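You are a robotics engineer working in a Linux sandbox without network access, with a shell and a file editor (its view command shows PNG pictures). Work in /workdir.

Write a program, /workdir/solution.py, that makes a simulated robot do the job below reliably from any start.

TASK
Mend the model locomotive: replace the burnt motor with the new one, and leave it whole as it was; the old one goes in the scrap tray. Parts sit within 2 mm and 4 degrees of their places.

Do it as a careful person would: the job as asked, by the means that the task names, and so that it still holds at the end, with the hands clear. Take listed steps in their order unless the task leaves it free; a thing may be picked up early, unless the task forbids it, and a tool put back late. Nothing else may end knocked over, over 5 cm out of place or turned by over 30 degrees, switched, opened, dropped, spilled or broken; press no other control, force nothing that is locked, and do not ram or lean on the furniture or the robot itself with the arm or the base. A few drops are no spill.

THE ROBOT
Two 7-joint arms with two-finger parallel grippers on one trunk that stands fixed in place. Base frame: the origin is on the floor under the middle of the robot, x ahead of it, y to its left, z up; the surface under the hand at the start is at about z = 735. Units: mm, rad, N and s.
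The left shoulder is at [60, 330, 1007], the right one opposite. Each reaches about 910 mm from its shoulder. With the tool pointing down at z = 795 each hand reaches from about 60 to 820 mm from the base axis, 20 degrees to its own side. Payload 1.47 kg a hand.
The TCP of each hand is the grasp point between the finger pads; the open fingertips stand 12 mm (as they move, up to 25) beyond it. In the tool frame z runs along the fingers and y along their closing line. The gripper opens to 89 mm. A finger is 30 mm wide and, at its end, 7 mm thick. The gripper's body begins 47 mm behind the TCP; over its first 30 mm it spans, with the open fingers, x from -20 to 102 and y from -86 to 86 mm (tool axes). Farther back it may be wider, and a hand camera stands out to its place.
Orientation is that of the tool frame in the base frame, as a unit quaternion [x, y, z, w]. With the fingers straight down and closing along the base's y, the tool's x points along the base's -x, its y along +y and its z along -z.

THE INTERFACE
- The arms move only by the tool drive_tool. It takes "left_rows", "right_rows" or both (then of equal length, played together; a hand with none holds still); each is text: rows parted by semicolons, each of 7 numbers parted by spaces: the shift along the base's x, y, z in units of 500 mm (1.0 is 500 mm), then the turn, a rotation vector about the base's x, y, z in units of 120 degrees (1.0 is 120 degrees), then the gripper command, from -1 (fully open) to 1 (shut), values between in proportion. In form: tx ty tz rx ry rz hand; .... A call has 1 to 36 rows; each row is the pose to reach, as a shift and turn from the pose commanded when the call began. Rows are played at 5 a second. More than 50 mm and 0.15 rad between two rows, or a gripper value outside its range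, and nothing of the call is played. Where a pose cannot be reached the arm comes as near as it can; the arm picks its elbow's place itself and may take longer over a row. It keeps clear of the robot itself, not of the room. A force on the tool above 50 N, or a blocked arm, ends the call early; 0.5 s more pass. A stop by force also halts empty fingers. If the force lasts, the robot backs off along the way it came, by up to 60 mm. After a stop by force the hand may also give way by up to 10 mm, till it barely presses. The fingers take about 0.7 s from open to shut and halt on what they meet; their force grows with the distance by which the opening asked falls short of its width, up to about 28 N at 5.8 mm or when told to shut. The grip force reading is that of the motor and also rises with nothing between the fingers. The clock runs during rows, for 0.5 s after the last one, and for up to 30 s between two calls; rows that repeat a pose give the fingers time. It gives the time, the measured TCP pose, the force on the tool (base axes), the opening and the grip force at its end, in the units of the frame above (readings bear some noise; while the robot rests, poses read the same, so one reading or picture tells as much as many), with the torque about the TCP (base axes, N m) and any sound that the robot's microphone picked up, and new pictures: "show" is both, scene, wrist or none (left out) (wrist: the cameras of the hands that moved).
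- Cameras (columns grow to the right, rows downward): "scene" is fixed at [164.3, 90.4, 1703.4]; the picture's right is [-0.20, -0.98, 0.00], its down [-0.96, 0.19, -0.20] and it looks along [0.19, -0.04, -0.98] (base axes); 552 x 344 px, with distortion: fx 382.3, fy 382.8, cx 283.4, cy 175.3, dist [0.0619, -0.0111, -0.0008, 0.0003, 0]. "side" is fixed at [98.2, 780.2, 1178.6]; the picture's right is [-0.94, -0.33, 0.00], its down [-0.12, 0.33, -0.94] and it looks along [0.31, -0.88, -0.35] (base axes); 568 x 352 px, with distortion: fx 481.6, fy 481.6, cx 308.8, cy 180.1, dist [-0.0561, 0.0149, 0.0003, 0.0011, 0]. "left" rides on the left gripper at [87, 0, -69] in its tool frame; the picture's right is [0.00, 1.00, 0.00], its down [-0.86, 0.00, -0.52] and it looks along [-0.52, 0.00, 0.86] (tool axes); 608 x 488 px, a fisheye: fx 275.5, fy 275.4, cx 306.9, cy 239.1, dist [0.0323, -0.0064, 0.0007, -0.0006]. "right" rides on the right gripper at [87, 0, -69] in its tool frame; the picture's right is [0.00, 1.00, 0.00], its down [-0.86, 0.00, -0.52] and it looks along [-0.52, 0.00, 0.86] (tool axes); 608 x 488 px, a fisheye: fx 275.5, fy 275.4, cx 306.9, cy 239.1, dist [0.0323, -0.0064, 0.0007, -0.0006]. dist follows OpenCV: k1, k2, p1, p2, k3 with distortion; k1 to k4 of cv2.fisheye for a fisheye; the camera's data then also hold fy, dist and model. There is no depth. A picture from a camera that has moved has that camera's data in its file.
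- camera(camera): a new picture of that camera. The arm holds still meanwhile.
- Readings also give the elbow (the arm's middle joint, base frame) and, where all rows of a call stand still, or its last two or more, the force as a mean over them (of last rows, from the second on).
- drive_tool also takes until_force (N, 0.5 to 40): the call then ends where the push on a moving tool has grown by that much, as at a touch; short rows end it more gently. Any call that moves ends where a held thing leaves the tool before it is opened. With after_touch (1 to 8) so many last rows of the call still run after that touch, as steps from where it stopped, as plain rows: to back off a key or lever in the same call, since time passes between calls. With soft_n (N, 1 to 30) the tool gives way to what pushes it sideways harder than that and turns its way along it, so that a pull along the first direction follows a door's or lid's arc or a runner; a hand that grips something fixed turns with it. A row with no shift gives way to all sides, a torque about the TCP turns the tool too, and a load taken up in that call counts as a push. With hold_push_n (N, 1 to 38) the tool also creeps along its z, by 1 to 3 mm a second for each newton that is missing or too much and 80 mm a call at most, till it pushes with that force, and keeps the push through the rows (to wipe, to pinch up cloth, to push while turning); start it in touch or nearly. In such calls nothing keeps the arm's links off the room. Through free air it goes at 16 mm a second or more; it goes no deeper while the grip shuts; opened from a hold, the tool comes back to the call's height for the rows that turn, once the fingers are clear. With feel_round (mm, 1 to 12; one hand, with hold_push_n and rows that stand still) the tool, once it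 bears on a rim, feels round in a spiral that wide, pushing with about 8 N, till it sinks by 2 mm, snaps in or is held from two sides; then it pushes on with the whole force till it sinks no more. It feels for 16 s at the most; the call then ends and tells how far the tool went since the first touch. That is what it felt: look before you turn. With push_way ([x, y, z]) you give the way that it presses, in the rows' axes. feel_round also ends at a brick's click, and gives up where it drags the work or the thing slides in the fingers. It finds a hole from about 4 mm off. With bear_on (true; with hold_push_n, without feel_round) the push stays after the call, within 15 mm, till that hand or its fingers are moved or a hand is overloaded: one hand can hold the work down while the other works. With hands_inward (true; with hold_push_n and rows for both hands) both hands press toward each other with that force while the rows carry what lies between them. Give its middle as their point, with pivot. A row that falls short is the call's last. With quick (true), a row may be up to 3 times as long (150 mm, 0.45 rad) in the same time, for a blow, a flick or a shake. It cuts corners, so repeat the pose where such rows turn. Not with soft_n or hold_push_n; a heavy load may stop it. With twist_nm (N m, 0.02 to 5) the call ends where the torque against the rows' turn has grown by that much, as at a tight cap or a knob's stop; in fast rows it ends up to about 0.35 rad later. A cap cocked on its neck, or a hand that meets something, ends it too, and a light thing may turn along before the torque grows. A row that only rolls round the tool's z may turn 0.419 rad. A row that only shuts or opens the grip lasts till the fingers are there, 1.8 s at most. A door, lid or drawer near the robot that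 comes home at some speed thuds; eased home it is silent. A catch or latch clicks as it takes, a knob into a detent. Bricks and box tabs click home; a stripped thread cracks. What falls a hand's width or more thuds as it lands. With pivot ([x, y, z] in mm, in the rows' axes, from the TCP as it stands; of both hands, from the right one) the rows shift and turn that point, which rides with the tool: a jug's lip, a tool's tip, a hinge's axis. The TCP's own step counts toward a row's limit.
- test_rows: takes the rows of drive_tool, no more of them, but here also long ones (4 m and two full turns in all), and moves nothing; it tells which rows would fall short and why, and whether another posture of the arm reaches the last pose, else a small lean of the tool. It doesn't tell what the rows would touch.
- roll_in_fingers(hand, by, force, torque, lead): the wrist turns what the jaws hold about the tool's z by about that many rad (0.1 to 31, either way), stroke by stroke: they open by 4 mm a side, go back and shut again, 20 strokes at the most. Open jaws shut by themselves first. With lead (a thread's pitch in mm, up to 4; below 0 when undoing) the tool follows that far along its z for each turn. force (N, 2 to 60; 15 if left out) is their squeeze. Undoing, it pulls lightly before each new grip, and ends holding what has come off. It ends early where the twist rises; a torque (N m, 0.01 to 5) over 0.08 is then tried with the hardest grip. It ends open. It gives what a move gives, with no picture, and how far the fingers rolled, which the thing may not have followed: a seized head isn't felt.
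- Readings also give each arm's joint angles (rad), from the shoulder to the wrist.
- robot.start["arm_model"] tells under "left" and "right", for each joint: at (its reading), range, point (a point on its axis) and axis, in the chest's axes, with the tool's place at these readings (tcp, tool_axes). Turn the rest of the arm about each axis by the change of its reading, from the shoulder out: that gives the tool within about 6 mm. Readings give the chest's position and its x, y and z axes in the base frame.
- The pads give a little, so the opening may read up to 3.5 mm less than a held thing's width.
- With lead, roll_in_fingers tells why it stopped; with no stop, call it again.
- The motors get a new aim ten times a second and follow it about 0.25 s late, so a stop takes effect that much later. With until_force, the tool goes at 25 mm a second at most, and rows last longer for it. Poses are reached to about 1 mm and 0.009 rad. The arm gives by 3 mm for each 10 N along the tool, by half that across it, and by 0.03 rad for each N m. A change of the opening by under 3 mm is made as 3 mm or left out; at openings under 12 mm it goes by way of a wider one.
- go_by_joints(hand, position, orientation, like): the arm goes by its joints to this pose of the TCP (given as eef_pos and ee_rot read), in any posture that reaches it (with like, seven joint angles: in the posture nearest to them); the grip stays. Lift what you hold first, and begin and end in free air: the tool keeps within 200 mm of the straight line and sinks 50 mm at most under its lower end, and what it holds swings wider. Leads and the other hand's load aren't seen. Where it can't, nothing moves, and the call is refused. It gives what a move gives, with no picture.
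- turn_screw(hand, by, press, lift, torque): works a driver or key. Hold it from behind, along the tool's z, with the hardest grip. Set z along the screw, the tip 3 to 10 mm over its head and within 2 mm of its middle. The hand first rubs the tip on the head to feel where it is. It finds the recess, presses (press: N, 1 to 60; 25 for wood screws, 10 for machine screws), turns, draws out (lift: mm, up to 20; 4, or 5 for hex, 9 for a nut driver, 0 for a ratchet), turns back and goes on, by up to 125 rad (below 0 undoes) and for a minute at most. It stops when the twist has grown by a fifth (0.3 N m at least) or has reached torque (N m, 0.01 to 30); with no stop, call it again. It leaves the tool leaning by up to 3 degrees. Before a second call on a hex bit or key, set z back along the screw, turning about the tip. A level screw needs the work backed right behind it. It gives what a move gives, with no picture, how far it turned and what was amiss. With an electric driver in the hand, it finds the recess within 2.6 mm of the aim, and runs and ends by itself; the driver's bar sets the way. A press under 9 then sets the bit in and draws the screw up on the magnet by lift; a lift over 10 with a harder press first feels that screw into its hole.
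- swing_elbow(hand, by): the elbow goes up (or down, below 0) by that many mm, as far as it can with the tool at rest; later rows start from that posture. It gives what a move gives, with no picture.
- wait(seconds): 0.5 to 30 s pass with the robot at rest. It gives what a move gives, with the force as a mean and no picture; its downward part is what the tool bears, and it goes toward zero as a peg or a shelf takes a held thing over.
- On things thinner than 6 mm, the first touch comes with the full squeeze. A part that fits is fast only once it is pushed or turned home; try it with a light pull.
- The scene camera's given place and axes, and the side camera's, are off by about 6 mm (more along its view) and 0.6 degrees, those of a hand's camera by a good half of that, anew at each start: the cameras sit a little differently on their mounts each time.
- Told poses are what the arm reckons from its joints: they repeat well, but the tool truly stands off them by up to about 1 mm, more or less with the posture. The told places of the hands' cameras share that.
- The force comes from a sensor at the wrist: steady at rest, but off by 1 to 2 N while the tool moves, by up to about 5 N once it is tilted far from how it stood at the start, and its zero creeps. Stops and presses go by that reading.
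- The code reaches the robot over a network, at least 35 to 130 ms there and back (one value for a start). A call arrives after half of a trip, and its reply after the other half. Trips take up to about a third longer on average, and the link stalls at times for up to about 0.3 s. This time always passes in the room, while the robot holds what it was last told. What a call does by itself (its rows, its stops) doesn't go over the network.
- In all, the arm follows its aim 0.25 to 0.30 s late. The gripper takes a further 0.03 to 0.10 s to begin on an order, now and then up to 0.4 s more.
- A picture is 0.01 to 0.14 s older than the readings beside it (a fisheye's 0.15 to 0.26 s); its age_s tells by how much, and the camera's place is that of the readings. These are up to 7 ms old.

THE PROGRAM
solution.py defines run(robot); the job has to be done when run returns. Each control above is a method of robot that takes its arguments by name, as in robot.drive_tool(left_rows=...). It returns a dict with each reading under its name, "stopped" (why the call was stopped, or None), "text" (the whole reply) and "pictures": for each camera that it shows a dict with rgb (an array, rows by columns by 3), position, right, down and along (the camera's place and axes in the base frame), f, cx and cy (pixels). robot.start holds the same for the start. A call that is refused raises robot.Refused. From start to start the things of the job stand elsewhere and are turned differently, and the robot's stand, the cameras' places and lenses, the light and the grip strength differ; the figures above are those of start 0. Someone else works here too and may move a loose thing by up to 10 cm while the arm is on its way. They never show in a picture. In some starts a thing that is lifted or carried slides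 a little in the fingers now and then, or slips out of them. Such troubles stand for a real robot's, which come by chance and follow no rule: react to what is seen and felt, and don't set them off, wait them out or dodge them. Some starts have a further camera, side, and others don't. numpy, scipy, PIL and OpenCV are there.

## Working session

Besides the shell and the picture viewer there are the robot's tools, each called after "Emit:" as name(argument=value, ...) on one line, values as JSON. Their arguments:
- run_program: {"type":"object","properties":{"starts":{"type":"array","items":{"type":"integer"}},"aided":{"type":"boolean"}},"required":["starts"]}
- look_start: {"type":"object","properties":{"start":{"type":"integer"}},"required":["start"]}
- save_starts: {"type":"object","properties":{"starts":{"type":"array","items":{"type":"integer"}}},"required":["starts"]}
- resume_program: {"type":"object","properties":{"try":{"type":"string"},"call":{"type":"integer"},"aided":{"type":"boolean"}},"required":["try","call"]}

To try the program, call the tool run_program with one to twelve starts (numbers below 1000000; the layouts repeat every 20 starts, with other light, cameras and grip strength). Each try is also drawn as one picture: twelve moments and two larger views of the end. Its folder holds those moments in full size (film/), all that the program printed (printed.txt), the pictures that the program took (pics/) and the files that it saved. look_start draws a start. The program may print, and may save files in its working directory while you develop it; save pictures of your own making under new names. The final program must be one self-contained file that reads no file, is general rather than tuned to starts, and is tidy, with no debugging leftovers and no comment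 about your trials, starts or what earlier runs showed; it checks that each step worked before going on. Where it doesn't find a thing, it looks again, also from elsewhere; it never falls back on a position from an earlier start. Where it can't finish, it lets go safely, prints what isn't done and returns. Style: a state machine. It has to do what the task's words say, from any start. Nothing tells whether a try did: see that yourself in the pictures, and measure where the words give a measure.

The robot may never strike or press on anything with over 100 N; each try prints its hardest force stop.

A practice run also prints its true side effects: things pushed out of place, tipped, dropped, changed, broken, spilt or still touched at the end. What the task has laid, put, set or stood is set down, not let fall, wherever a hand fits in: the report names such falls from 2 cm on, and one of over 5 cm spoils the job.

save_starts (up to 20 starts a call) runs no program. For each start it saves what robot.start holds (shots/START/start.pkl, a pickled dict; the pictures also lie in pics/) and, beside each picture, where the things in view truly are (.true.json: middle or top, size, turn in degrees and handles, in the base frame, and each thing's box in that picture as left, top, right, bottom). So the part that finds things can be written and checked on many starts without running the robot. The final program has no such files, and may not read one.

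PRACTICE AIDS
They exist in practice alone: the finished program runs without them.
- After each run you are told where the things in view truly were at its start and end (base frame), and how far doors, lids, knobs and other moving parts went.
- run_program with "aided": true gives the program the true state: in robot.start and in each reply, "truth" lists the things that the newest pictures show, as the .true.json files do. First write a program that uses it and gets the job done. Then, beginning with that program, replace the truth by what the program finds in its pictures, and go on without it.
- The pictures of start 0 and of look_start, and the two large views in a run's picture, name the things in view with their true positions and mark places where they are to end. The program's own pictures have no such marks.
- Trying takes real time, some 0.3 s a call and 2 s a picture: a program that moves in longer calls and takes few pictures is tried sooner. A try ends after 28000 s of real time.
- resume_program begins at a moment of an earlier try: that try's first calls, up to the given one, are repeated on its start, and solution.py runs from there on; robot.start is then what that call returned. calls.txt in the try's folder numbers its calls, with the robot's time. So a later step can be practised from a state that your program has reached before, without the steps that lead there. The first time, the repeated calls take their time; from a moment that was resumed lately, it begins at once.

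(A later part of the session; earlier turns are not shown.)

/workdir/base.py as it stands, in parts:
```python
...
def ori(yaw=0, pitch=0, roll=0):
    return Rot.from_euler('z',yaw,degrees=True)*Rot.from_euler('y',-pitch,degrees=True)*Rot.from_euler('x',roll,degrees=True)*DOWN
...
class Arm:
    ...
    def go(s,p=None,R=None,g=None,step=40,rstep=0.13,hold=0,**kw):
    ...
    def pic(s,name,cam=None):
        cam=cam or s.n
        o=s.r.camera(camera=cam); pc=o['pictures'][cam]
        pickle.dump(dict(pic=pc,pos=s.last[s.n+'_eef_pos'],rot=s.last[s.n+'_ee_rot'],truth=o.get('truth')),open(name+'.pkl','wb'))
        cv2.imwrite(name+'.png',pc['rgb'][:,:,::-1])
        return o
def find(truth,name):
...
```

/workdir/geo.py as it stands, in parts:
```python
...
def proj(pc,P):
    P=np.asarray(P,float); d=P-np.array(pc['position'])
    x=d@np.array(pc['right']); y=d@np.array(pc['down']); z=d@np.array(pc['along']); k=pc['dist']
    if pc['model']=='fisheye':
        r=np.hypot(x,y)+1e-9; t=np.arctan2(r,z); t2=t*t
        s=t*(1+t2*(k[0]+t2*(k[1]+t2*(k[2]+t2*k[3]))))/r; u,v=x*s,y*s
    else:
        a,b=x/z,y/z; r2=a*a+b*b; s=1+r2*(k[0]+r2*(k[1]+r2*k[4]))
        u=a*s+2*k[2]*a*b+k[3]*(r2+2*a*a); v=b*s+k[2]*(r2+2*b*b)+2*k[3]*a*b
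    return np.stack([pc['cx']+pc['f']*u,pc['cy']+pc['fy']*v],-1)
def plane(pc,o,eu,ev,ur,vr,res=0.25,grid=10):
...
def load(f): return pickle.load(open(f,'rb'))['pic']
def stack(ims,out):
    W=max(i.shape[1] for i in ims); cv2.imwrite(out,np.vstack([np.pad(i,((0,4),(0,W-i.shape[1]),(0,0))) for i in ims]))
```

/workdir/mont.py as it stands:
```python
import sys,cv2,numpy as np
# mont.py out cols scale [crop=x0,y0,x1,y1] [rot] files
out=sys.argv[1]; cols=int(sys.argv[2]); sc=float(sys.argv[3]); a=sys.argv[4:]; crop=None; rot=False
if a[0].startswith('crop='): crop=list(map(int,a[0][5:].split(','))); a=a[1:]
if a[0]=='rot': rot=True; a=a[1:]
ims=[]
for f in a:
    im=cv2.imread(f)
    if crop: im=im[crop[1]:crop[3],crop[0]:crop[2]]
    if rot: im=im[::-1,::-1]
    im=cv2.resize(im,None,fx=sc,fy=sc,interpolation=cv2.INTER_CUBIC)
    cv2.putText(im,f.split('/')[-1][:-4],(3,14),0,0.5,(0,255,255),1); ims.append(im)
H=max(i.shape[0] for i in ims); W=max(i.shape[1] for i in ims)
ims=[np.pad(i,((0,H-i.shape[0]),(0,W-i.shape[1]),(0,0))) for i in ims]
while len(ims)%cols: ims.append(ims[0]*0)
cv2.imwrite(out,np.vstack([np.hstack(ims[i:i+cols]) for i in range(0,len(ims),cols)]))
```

```bash
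cd /workdir; R=$(ls -d runs/* | tail -1); echo $R; python3 mont.py m.png 2 1.7 crop=40,0,570,340 rot $R/{c2,c3,c4,dec_side,wei_side,mot_side}.png; 
```

```text
runs/010_start0
```

View /workdir/m.png

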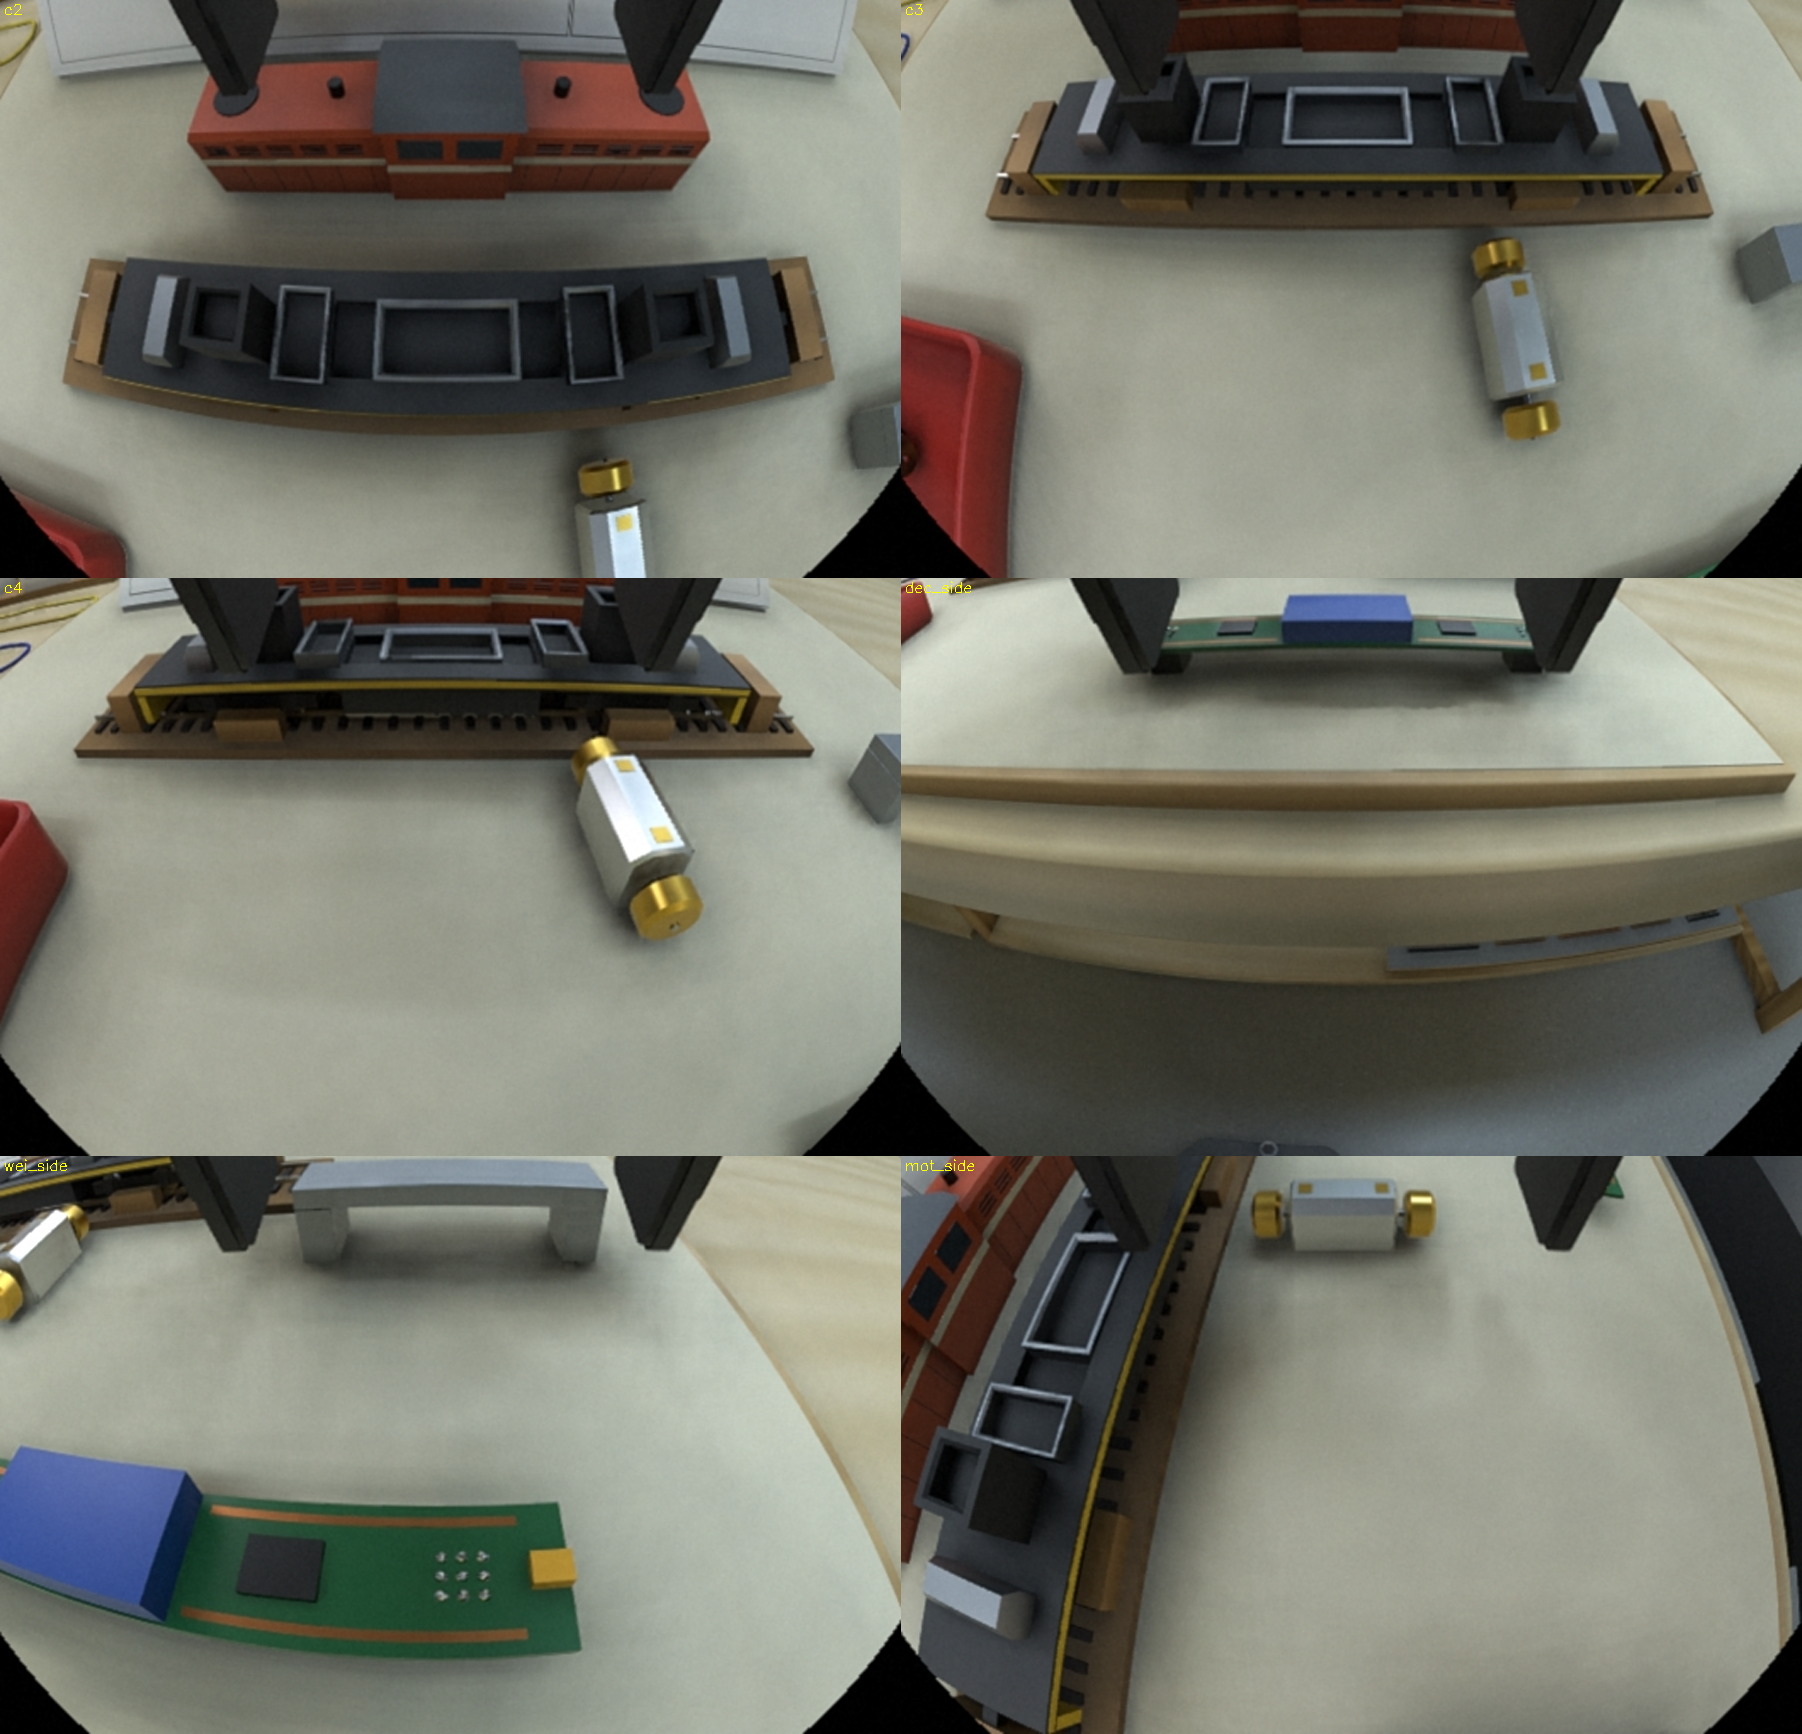

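```bash
cd /workdir
cat > core.py <<'E'
import numpy as np, cv2
from scipy.spatial.transform import Rotation as Rot
from scipy.optimize import least_squares
from geo import proj, load, plane, stack
def corrected(pc,c):
    A=np.array([pc['right'],pc['down'],pc['along']]).T
    U,_,Vt=np.linalg.svd(A); A=U@Vt
    q=dict(pc); q['position']=np.array(pc['position'])+A@c[:3]; B=A@Rot.from_rotvec(c[3:6]/100).as_matrix()
    q['right'],q['down'],q['along']=B.T
    return q
def rect(a0,a1,b0,b1,z):
    P=[(a0,b0,z),(a1,b0,z),(a1,b1,z),(a0,b1,z)]; return [(P[i],P[(i+1)%4]) for i in range(4)]
def circ(a,b,z,r,n=16):
    t=np.linspace(0,2*np.pi,n+1); r=r/np.cos(np.pi/n); P=np.c_[a+r*np.cos(t),b+r*np.sin(t),z+0*t]; return [(P[i],P[i+1]) for i in range(n)]
def samples(edges,ns):
    P=[];D=[]
    for (a,b),n in zip(edges,ns):
        a=np.array(a,float);b=np.array(b,float); t=(np.arange(n)+.5)/n
        P.append(a+t[:,None]*(b-a)); D.append(np.tile((b-a)/np.linalg.norm(b-a),(n,1)))
    return np.vstack(P),np.vstack(D)
def hidden(eye,P,boxes):
    h=np.zeros(len(P),bool); d=eye-P; d=np.where(abs(d)<1e-9,1e-9,d)
    for b in boxes:
        b=np.array(b,float).reshape(3,2); lo=b[:,0]+.25; hi=b[:,1]-.25
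        t0=(lo-P)/d; t1=(hi-P)/d
        h|=np.maximum(np.minimum(t0,t1).max(1),0)<np.minimum(np.maximum(t0,t1).min(1),1)
    return h
def measure(pc,P,D,rng):
    if 'img' not in pc: pc['img']=cv2.GaussianBlur(pc['rgb'].astype(np.float32),(0,0),0.6)
    p=proj(pc,P); t=proj(pc,P+D*.5)-p; t/=np.linalg.norm(t,axis=1)[:,None]+1e-9; n=t[:,::-1]*[1,-1]
    s=np.arange(-rng-1,rng+1.01,.25); acc=0
    for a in (-1.5,0,1.5):
        m=(p[:,None]+a*t[:,None]+s[None,:,None]*n[:,None]).astype(np.float32)
        acc=acc+cv2.remap(pc['img'],m[...,0],m[...,1],cv2.INTER_CUBIC)/3
    g=np.linalg.norm(acc[:,4:]-acc[:,:-4],axis=2); s=s[2:-2]
    pk=(g[:,1:-1]>=g[:,:-2])&(g[:,1:-1]>g[:,2:]); sc=np.where(pk,g[:,1:-1]*np.exp(-.5*(s[1:-1]/(rng*.7))**2),0)
    k=sc.argmax(1)+1; i=np.arange(len(P)); a,b,c=g[i,k-1],g[i,k],g[i,k+1]
    off=s[k]+.25*.5*(a-c)/np.minimum(a-2*b+c,-1e-6)
    ok=(sc.max(1)>4)&(p[:,0]>5)&(p[:,0]<602)&(p[:,1]>5)&(p[:,1]<400)&(np.hypot(p[:,0]-307,p[:,1]-239)<305)
    return p+off[:,None]*n,n,ok,np.clip(b/25,0,1)
def gripper_boxes(w):
    tip=np.interp(w,[0,25,45,60,89],[25,25.3,23.4,21.1,12.1])+3; h=w/2
    B=[(-22,45,-86,86,-100,-45)]
    for s in (1,-1):
        B+= [(-19,19,*sorted((s*(h-1.5),s*(h+13))),tip-50,tip),(-20,21,*sorted((s*(h-3),s*(h+45))),-50,tip-35)]
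    return B
def bundle(views,model,dims,free,poses,cal,fixcal=False,ranges=(8,5,3,2,1.5),draw=None):
    """views: (pic,pos,rot,width,pose index); poses: [x,y,z,yaw]"""
    ns=[max(1,int(np.linalg.norm(np.subtract(b,a))/2)) for a,b in model(dims)[0]]
    x=np.r_[[dims[k] for k in free],np.ravel(poses),cal,np.zeros(3*len(views))]; x0=x.copy(); nf=len(free); npo=4*len(poses)
    def unpack(x): return {**dims,**dict(zip(free,x[:nf]))},x[nf:nf+npo].reshape(-1,4),x[nf+npo:nf+npo+6],x[nf+npo+6:].reshape(-1,3)
    for rng in ranges:
        d,ps,c,sh=unpack(x); E,B=model(d); P,D=samples(E,ns); obs=[]
        for j,(pc,pos,rot,w,k) in enumerate(views):
            q=corrected(pc,c); R=Rot.from_euler('z',ps[k,3],degrees=True); t=ps[k,:3]+sh[j]; W=R.apply(P)+t
            vis=~hidden(R.inv().apply(q['position']-t),P,B); Ti=Rot.from_quat(rot).inv()
            vis&=~hidden(Ti.apply(q['position']-pos),Ti.apply(W-pos),gripper_boxes(w))
            m,n,ok,wt=measure(q,W,R.apply(D),rng); ok&=vis; obs.append((ok,m[ok],n[ok],wt[ok],vis))
        def res(x):
            d,ps,c,sh=unpack(x); P,_=samples(model(d)[0],ns); r=[]
            for j,((pc,pos,rot,w,k),(ok,m,n,wt,_)) in enumerate(zip(views,obs)):
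                W=Rot.from_euler('z',ps[k,3],degrees=True).apply(P[ok])+ps[k,:3]+sh[j]
                r.append(((proj(corrected(pc,c),W)-m)*n).sum(1)*wt)
            return np.concatenate(r)
        pw=np.r_[np.full(nf,.15),np.tile([.01,.01,30,.05],len(poses)),np.full(6,100 if fixcal else .1),np.full(3*len(views),3 if fixcal else 6)]
        sq=lambda r:np.sign(r)*np.sqrt(np.log1p((r/(rng*.25))**2))*rng*.25
        x=least_squares(lambda x:np.r_[sq(res(x)),(x-x0)*pw],x,max_nfev=8).x
    d,ps,c,sh=unpack(x); r=res(x); print('rms',np.sqrt(np.mean(r**2)).round(3),'n',len(r)); print({k:round(float(d[k]),2) for k in free}); print(ps.round(2).tolist(),'cal',c.round(2).tolist()); print('shift',sh.round(1).tolist())
    if draw:
        ims=[]; P,_=samples(model(d)[0],ns)
        for j,((pc,pos,rot,w,k),o) in enumerate(zip(views,obs)):
            p=proj(corrected(pc,c),Rot.from_euler('z',ps[k,3],degrees=True).apply(P)+ps[k,:3]+sh[j]); S=3
            im=cv2.resize((255*(pc['rgb'][:,:,::-1]/255)**.7).astype(np.uint8),None,fx=S,fy=S,interpolation=cv2.INTER_CUBIC); p=(p+.5)*S-.5
            for a,ok,v in zip(p,o[0],o[4]):
                if v: cv2.circle(im,(int(a[0]*16),int(a[1]*16)),16,(0,255,0) if ok else (0,0,255),-1,shift=4)
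            lo=np.maximum(p[o[0]].min(0)-20,0).astype(int); hi=(p[o[0]].max(0)+20).astype(int); im=im[lo[1]:hi[1],lo[0]:hi[0]]
            ims.append(np.rot90(im).copy() if im.shape[0]>im.shape[1] else im)
        stack([ims[i] for i in draw],'m.png')
    return d,ps,c
import pickle
def V(f,w,k=0):
    d=pickle.load(open('runs/'+f+'.pkl','rb')); return (d['pic'],np.array(d['pos']),d['rot'],w,k)
E
cat > f1.py <<'E'
from core import *
def shell(d):
    L,W,H,h,w2,cl,cw,ce,ct,fx,fr=[d[k] for k in 'L W H h w2 cl cw ce ct fx fr'.split()]
    E=[];B=[(-L,L,-W,W,0,h),(-L,L,-w2,w2,0,H),(-cl,cl,-cw,cw,ce-1,ce),(-cl,cl,-9,9,ce,ct-.7),(-d['kl'],d['kl'],-d['kw'],d['kw'],0,ce)]
    for s in (1,-1):
        E+=circ(s*fx,0,H+d['fh'],fr)+[((s*L,-w2,H),(s*L,w2,H)),((-cl,s*cw,ce),(cl,s*cw,ce))]
        v=np.linspace(-1,1,7); P=np.c_[s*cl+0*v,v*cw,ct-(ct-ce)*v*v]; E+=[(P[i],P[i+1]) for i in range(6)]
        E+=[((s*d['DL'],-d['DW'],0),(s*d['DL'],d['DW'],0)),((-d['DL'],s*d['DW'],0),(d['DL'],s*d['DW'],0)),((s*L,-W,0),(s*L,W,0))]
        for t in (1,-1):
            E+=[((s*24,t*w2,H),(s*L,t*w2,H)),((s*24,t*W,h),(s*L,t*W,h)),((s*L,t*W,0),(s*L,t*W,h)),((s*22,t*W,0),(s*L,t*W,0))]
            for z in (d['s0'],d['s1']): E+=[((s*22,t*W,z),(s*L,t*W,z)),((0,t*d['kw'],z),(s*18,t*d['kw'],z))]
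            E+=[((s*d['kl'],t*d['kw'],0),(s*d['kl'],t*d['kw'],ce-3))]
    return E,B
dims=dict(L=82,W=15.2,H=35,h=33,w2=13.5,cl=21.5,cw=18.3,ce=39.5,ct=43,fx=69,fr=7.7,fh=.5,DL=99,DW=18.5,s0=19,s1=22.5,kl=19.5,kw=18)
views=[V('003_start0/loco1',89),V('003_start0/loco2',89),V('003_start0/loco3',89),V('003_start0/loco4',89),V('004_start0/sh0',60),V('004_start0/sh1',60),V('005_start0/a1',36),V('006_start0/a1',30)]
d,ps,c=bundle(views,shell,dims,[],[[450,15,769,90]],np.array([0,0,0,0,0,0.]),ranges=(12,8,5,3))
d,ps,c=bundle(views,shell,dims,list(dims),ps,c,ranges=(4,3,2,1.5),draw=[1,2,5,7])
E
time python3 f1.py
```

```text
rms 0.902 n 3959
{}
[[450.09, 14.36, 769.0, 90.2]] cal [-0.39, 2.96, 4.47, 0.06, 0.31, -0.03]
shift [[1.0, -0.1, 0.1], [0.1, -0.1, 0.0], [-0.5, -0.0, 0.0], [-0.3, 0.0, 0.1], [-0.1, 0.3, 0.0], [-0.1, 0.2, -0.3], [-0.0, -0.5, -0.2], [-0.1, 0.3, -0.0]]
rms 0.375 n 3835
{'L': 83.24, 'W': 15.3, 'H': 34.04, 'h': 33.92, 'w2': 15.29, 'cl': 21.27, 'cw': 18.58, 'ce': 40.76, 'ct': 43.6, 'fx': 68.34, 'fr': 8.02, 'fh': 2.41, 'DL': 98.87, 'DW': 18.55, 's0': 19.34, 's1': 23.06, 'kl': 19.16, 'kw': 18.11}
[[449.91, 14.15, 768.99, 90.11]] cal [-0.06, 3.74, 2.48, 0.48, 0.03, 0.05]
shift [[0.2, -0.1, 0.1], [0.0, -0.1, 0.2], [-0.2, 0.0, -0.2], [-0.2, 0.1, 0.0], [-0.0, 0.2, -0.1], [0.1, -0.1, -0.2], [0.1, 0.1, 0.0], [-0.0, -0.1, 0.2]]
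real	0m12.471s
user	0m16.070s
sys	0m0.371s
```

View /workdir/m.png

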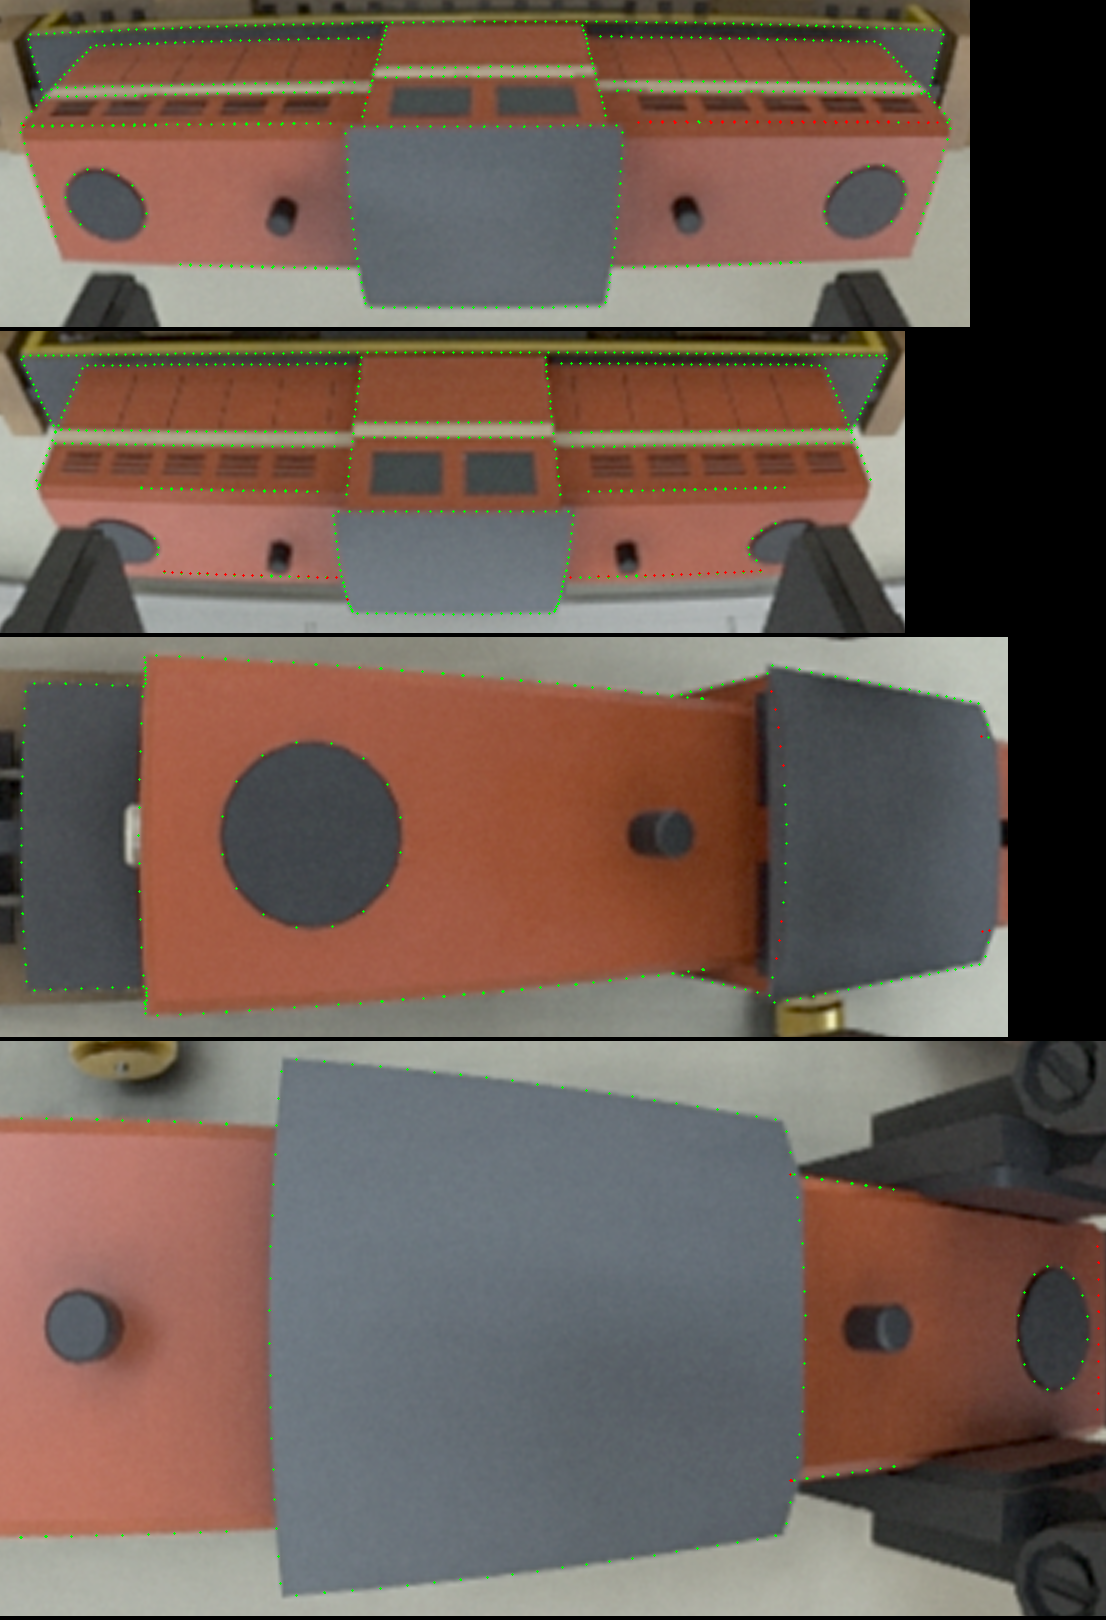

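```bash
cd /workdir; sed -i 's/H=35,h=33,w2=13.5/H=35.8,h=34,w2=13.7/; s/ranges=(4,3,2,1.5),draw=\[1,2,5,7\]/ranges=(2,1.5,1.5,1.2)/; s/L=82,W=15.2/L=82.5,W=15.3/; s/fx=69,fr=7.7/fx=68.2,fr=8/; s/ce=39.5/ce=40.6/;s/cl=21.5,cw=18.3/cl=21.2,cw=18.5/' f1.py; python3 f1.py | tail -4
python3 - <<'E'
from core import *
cal=np.array([-0.06, 3.74, 2.48, 0.48, 0.03, 0.05])
C=lambda f:corrected(load('runs/010_start0/'+f+'.pkl'),cal)
r=0.125
ims=[plane(C('c2'),[450.5,15.3,771],[0,1,0],[1,0,0],(-105,105),(-22,22),r,5),
np.hstack([plane(C('dec_top'),[300.5,-118,754.5],[0,1,0],[1,0,0],(-70,70),(-16,16),r,5),plane(C('mot_top'),[389,-29,764],[.996,.087,0],[-.087,.996,0],(-35,35),(-16,16),r,5)]),
np.hstack([plane(C('dec_side'),[290.5,-118,744],[0,1,0],[0,0,1],(-70,70),(-5,30),r,5),plane(C('mot_side'),[389-.7,-29+8,744],[.996,.087,0],[0,0,1],(-35,35),(-5,30),r,5)]),
np.hstack([plane(C('wei_side'),[390.3,-170,744],[0,1,0],[0,0,1],(-50,50),(-5,35),r,5),plane(C('wei_top'),[400.6,-170,767],[0,1,0],[1,0,0],(-50,50),(-20,20),r,5)]),
plane(C('c4'),[450.5-11,15.3,769],[0,1,0],[0,0,1],(-105,105),(-10,30),r,5)]
stack(ims,'m.png')
E
```

```text
rms 0.37 n 3676
{'L': 83.25, 'W': 15.32, 'H': 36.26, 'h': 33.91, 'w2': 13.65, 'cl': 21.29, 'cw': 18.6, 'ce': 40.75, 'ct': 43.64, 'fx': 68.39, 'fr': 8.02, 'fh': 0.21, 'DL': 98.89, 'DW': 18.58, 's0': 19.33, 's1': 23.03, 'kl': 19.21, 'kw': 18.13}
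[[449.95, 14.13, 769.0, 90.14]] cal [-0.15, 3.66, 2.36, 0.42, 0.09, 0.01]
shift [[0.3, -0.1, 0.1], [0.0, -0.1, 0.1], [-0.2, 0.1, -0.2], [-0.2, 0.1, -0.0], [-0.1, 0.2, -0.1], [0.0, -0.1, -0.2], [0.1, 0.0, 0.0], [-0.0, -0.2, 0.2]]
```

View /workdir/m.png

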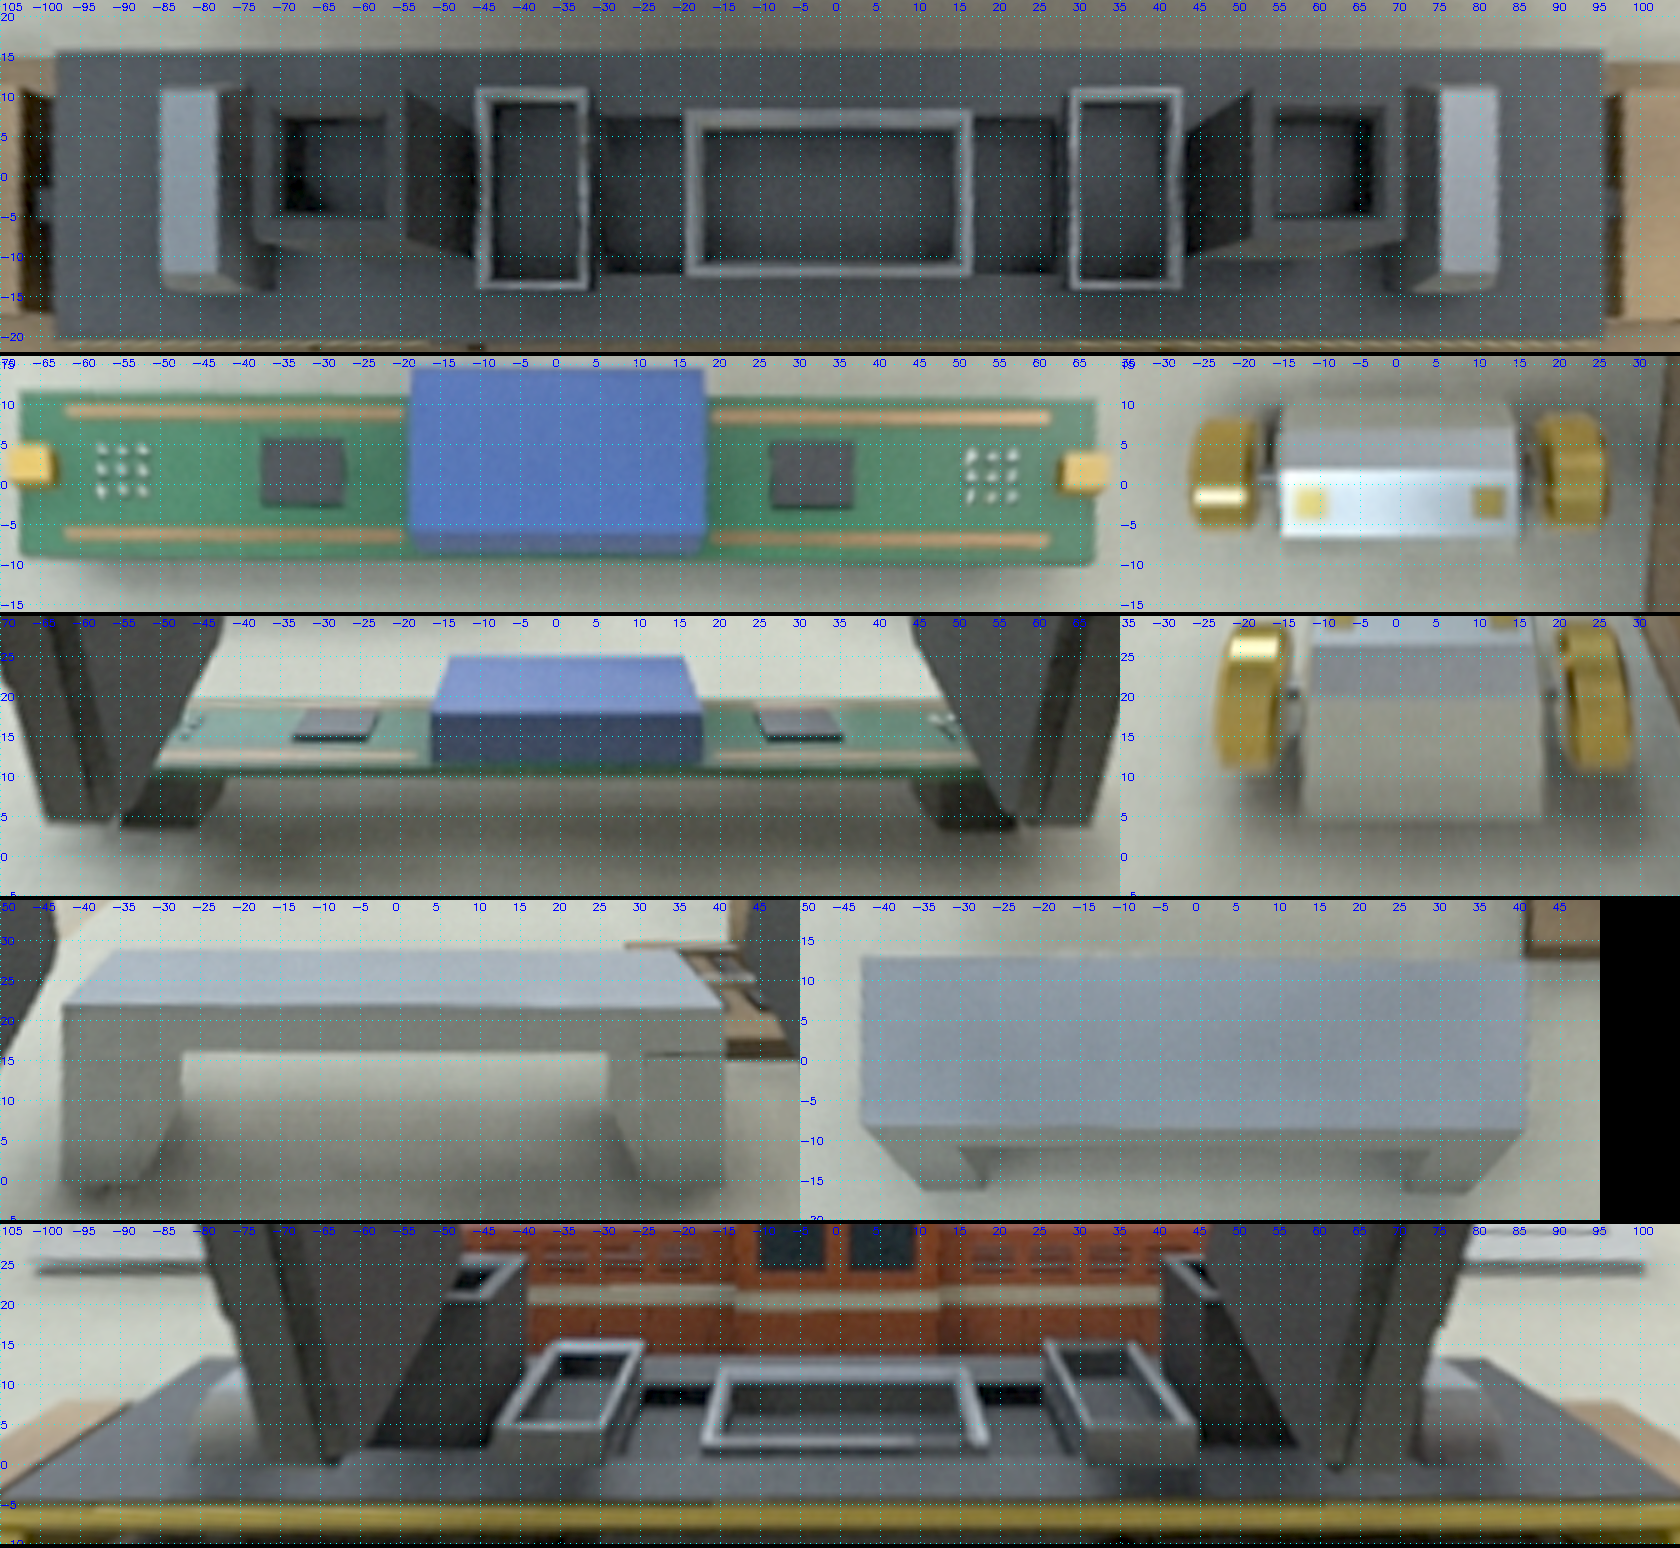

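```bash
cd /workdir; cat > f2.py <<'E'
from core import *
def chassis(d):
    g=lambda s:[d[k] for k in s.split()]
    DL,DW=g('DL DW'); E=rect(-DL,DL,-DW,DW,0); B=[]
    ma,mb,mz,mt=g('ma mb mz mt'); E+=rect(-ma,ma,-mb,mb,mz)+rect(-ma+mt,ma-mt,-mb+mt,mb-mt,mz)
    w0,w1,wb,wz,wt=g('w0 w1 wb wz wt'); t0,t1,tb,tz,tt=g('t0 t1 tb tz tt'); e0,e1,eb,ez=g('e0 e1 eb ez')
    for s in (1,-1):
        E+=rect(s*w0,s*w1,-wb,wb,wz)+rect(s*(w0+wt),s*(w1-wt),-wb+wt,wb-wt,wz)
        E+=rect(s*t0,s*t1,-tb,tb,tz)+rect(s*(t0+tt),s*(t1-tt),-tb+tt,tb-tt,tz)
        E+=rect(s*e0,s*e1,-eb,eb,ez)
        B+=[(*sorted((s*t0,s*t1)),-tb,tb,0,tz),(*sorted((s*e0,s*e1)),-eb,eb,0,ez),(*sorted((s*w0,s*w1)),-wb,wb,0,wz)]
    return E,B
dims=dict(DL=98,DW=18.5,ma=18,mb=10.3,mz=1.5,mt=2,w0=29.5,w1=43,wb=12.3,wz=4,wt=1.5,t0=44.5,t1=60,tb=8,tz=19,tt=2,e0=72,e1=78.5,eb=11,ez=9)
if __name__=='__main__':
  views=[V('010_start0/c1',89),V('010_start0/c2',89),V('010_start0/c3',89),V('010_start0/c4',89),V('010_start0/mot_side',89),V('010_start0/mot_top',89)]
  for v in views: print(v[1],v[2],v[0]['position'],v[0]['age_s'])
  d,ps,c=bundle(views,chassis,dims,[],[[450.5,15.3,769,90]],np.array([-0.15, 3.66, 2.36, 0.42, 0.09, 0.01]),ranges=(10,8,5,3))
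  d,ps,c=bundle(views,chassis,dims,list(dims),ps,c,ranges=(4,3,2,1.5),draw=[0,1,2,5])
E
python3 f2.py
```

```text
[449.8  64.7 834.6] [0.71, -0.705, 0.002, -0.003] [449.4 -22.7 903.2] 0.229
[509.3  15.  818.6] [0.0, 1.0, -0.001, 0.0] [422.8  14.  887.4] 0.212
[449.7  14.4 810.2] [0.001, 1.0, 0.0, 0.002] [362.4  13.7 878.3] 0.225
[419.4  15.  800.2] [0.0, 0.985, -0.002, 0.174] [314.   14.4 834.6] 0.203
[389.2  -9.6 790.1] [0.676, 0.737, -0.001, 0.003] [381.4  76.3 858. ] 0.207
[389.1 -60.  830.2] [0.676, 0.737, 0.0, 0.001] [381.4  25.5 898.5] 0.207
rms 1.057 n 2833
{}
[[450.19, 13.77, 768.99, 89.36]] cal [-0.19, 4.87, 4.8, 1.11, -0.22, 0.6]
shift [[1.2, 0.5, -0.1], [-0.4, 0.0, -0.7], [-0.9, -0.5, -0.2], [-0.5, 1.2, 0.0], [0.9, -0.2, 1.0], [-0.3, -1.1, -0.2]]
rms 0.775 n 2568
{'DL': 99.31, 'DW': 18.49, 'ma': 17.7, 'mb': 10.29, 'mz': 2.46, 'mt': 1.51, 'w0': 28.91, 'w1': 42.51, 'wb': 12.15, 'wz': 5.06, 'wt': 1.32, 't0': 44.57, 't1': 60.7, 'tb': 8.07, 'tz': 19.35, 'tt': 2.03, 'e0': 72.35, 'e1': 79.15, 'eb': 9.99, 'ez': 7.25}
[[449.58, 13.3, 768.99, 89.14]] cal [-0.28, 4.71, 4.45, 1.26, -0.68, 1.03]
shift [[0.2, 0.4, 0.1], [-0.4, 0.0, -0.3], [0.1, -0.7, 0.2], [-0.1, 0.6, -0.4], [0.6, 0.3, 0.4], [-0.3, -0.6, -0.1]]
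```

View /workdir/m.png

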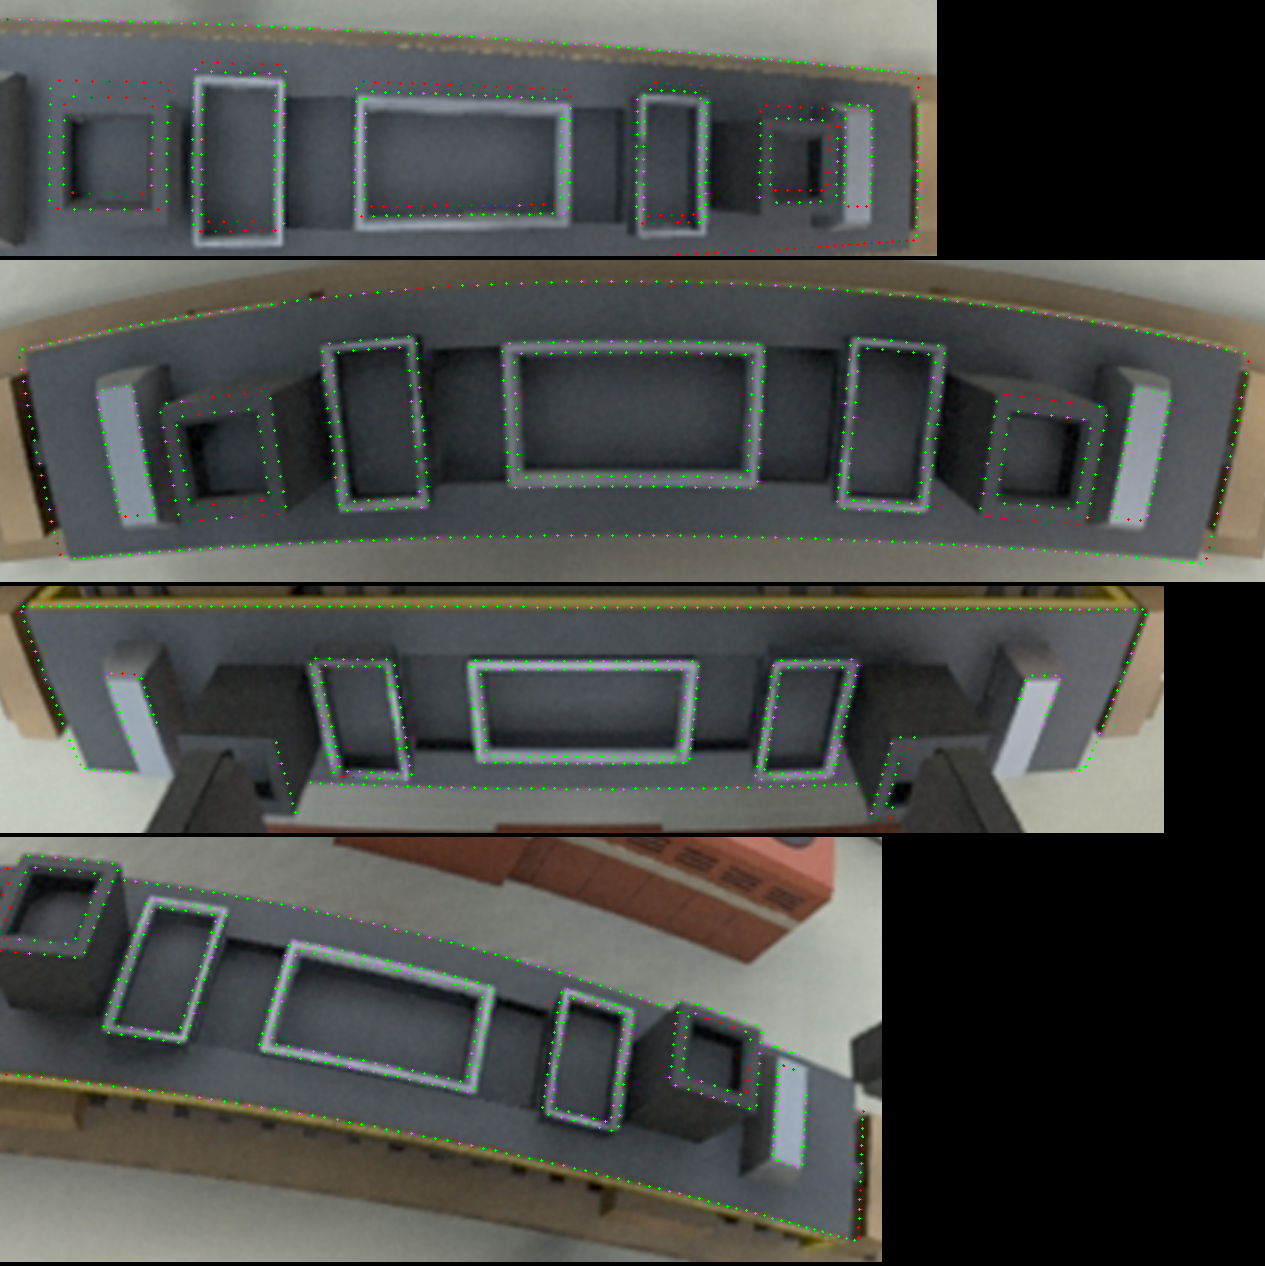

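```bash
cd /workdir; cat > f3.py <<'E'
from core import *
from f2 import chassis
dims=dict(DL=98.9,DW=18.55,ma=17.7,mb=10.3,mz=2,mt=1.7,w0=29,w1=42.7,wb=12.3,wz=4.5,wt=1.4,t0=44.5,t1=60.5,tb=8,tz=19,tt=2,e0=72.3,e1=79,eb=11,ez=8)
import io,contextlib
cal=np.array([-0.15, 3.66, 2.36, 0.42, 0.09, 0.01])
for n,p in [('c1',[451,14,769,90]),('c2',[448,14,769,90]),('c3',[450,14,769,90]),('c4',[450,14,769,90]),('mot_side',[450,14,769,90]),('mot_top',[450,14,769,90])]:
    f=io.StringIO()
    with contextlib.redirect_stdout(f): bundle([V('010_start0/'+n,89)],chassis,dims,[],[p],cal,fixcal=True,ranges=(6,4,3,2))
    l=f.getvalue().split('\n'); print(n,l[0],l[2][:36],l[3], [t['centre'] for t in pickle.load(open('runs/010_start0/'+n+'.pkl','rb'))['truth'] if 'chassis' in t['name']])
E
python3 f3.py
```

```text
c1 rms 0.545 n 544 [[451.36, 12.93, 769.01, 89.73]] cal shift [[-0.0, -0.0, 1.4]] [[450.0, 16.0, 770.0]]
c2 rms 0.617 n 609 [[448.34, 13.9, 769.0, 89.96]] cal [ shift [[-0.0, -0.0, 0.4]] [[450.0, 16.0, 770.0]]
c3 rms 0.688 n 476 [[448.79, 13.73, 769.02, 89.98]] cal shift [[-0.0, -0.0, 1.7]] [[450.0, 16.0, 770.0]]
c4 rms 0.805 n 393 [[446.66, 15.74, 769.02, 89.9]] cal  shift [[-0.0, 0.0, 1.5]] [[450.0, 16.0, 770.0]]
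mot_side rms 1.007 n 190 [[450.08, 15.5, 769.0, 91.89]] cal [ shift [[-0.0, 0.0, 0.5]] [[451.0, 16.0, 770.0]]
mot_top rms 0.528 n 503 [[449.78, 14.37, 769.01, 89.84]] cal shift [[-0.0, 0.0, 1.2]] [[450.0, 16.0, 770.0]]
```

```bash
cd /workdir; cat > e7.py <<'E'
def run(robot):
    c=np.array(find(robot.start['truth'],'locomotive chassis')['centre']); c[2]=0
    L=Arm(robot,'left'); A=Arm(robot,'right'); A.v=L.v=False
    L.go([350,480,1050])
    k=0
    for yaw,pit,off,z in [(0,0,30,900),(0,0,60,850),(0,0,0,845),(0,20,-30,845),(-90,0,30,900),(-90,0,60,850),(-90,0,0,845),(-180,0,60,900),(-180,0,60,860),(-270,0,30,900),(-270,0,60,850),(-270,0,0,845),(-270,0,-40,845)]:
        R=ori(yaw,pit); d=-ori(yaw).apply([1,0,0])
        A.go(c+d*off+[0,0,z],R); A.pic('q%d'%k); A.last=robot.wait(seconds=1); A.pic('w%d'%k); k+=1
E
cat base.py e7.py > solution.py
cat > f4.py <<'E'
from core import *
import sys,glob
exec(open('f1.py').read().split('dims=')[0])
dims={'L': 83.0, 'W': 15.3, 'H': 36.1, 'h': 33.9, 'w2': 13.65, 'cl': 21.25, 'cw': 18.55, 'ce': 40.7, 'ct': 43.5, 'fx': 68.3, 'fr': 8.0, 'fh': 0.3, 'DL': 98.8, 'DW': 18.55, 's0': 19.3, 's1': 23.0, 'kl': 19.2, 'kw': 18.1}
R=sys.argv[1]; p0=[float(sys.argv[2]),float(sys.argv[3]),769,90]
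views=[V(R+'/w%d'%k,89) for k in range(13)]
d,ps,c=bundle(views,shell,dims,[],[p0],np.zeros(6),ranges=(14,10,8,5,3))
d,ps,c=bundle(views,shell,dims,list(dims),ps,c,ranges=(2,1.5,1.5))
bundle(views,shell,d,[],ps,c,fixcal=True,ranges=(4,2,1.5))
bundle([V(R+'/q%d'%k,89) for k in range(13)],shell,d,[],ps,c,fixcal=True,ranges=(8,4,2,1.5))
E
```

```text
(no output)
```

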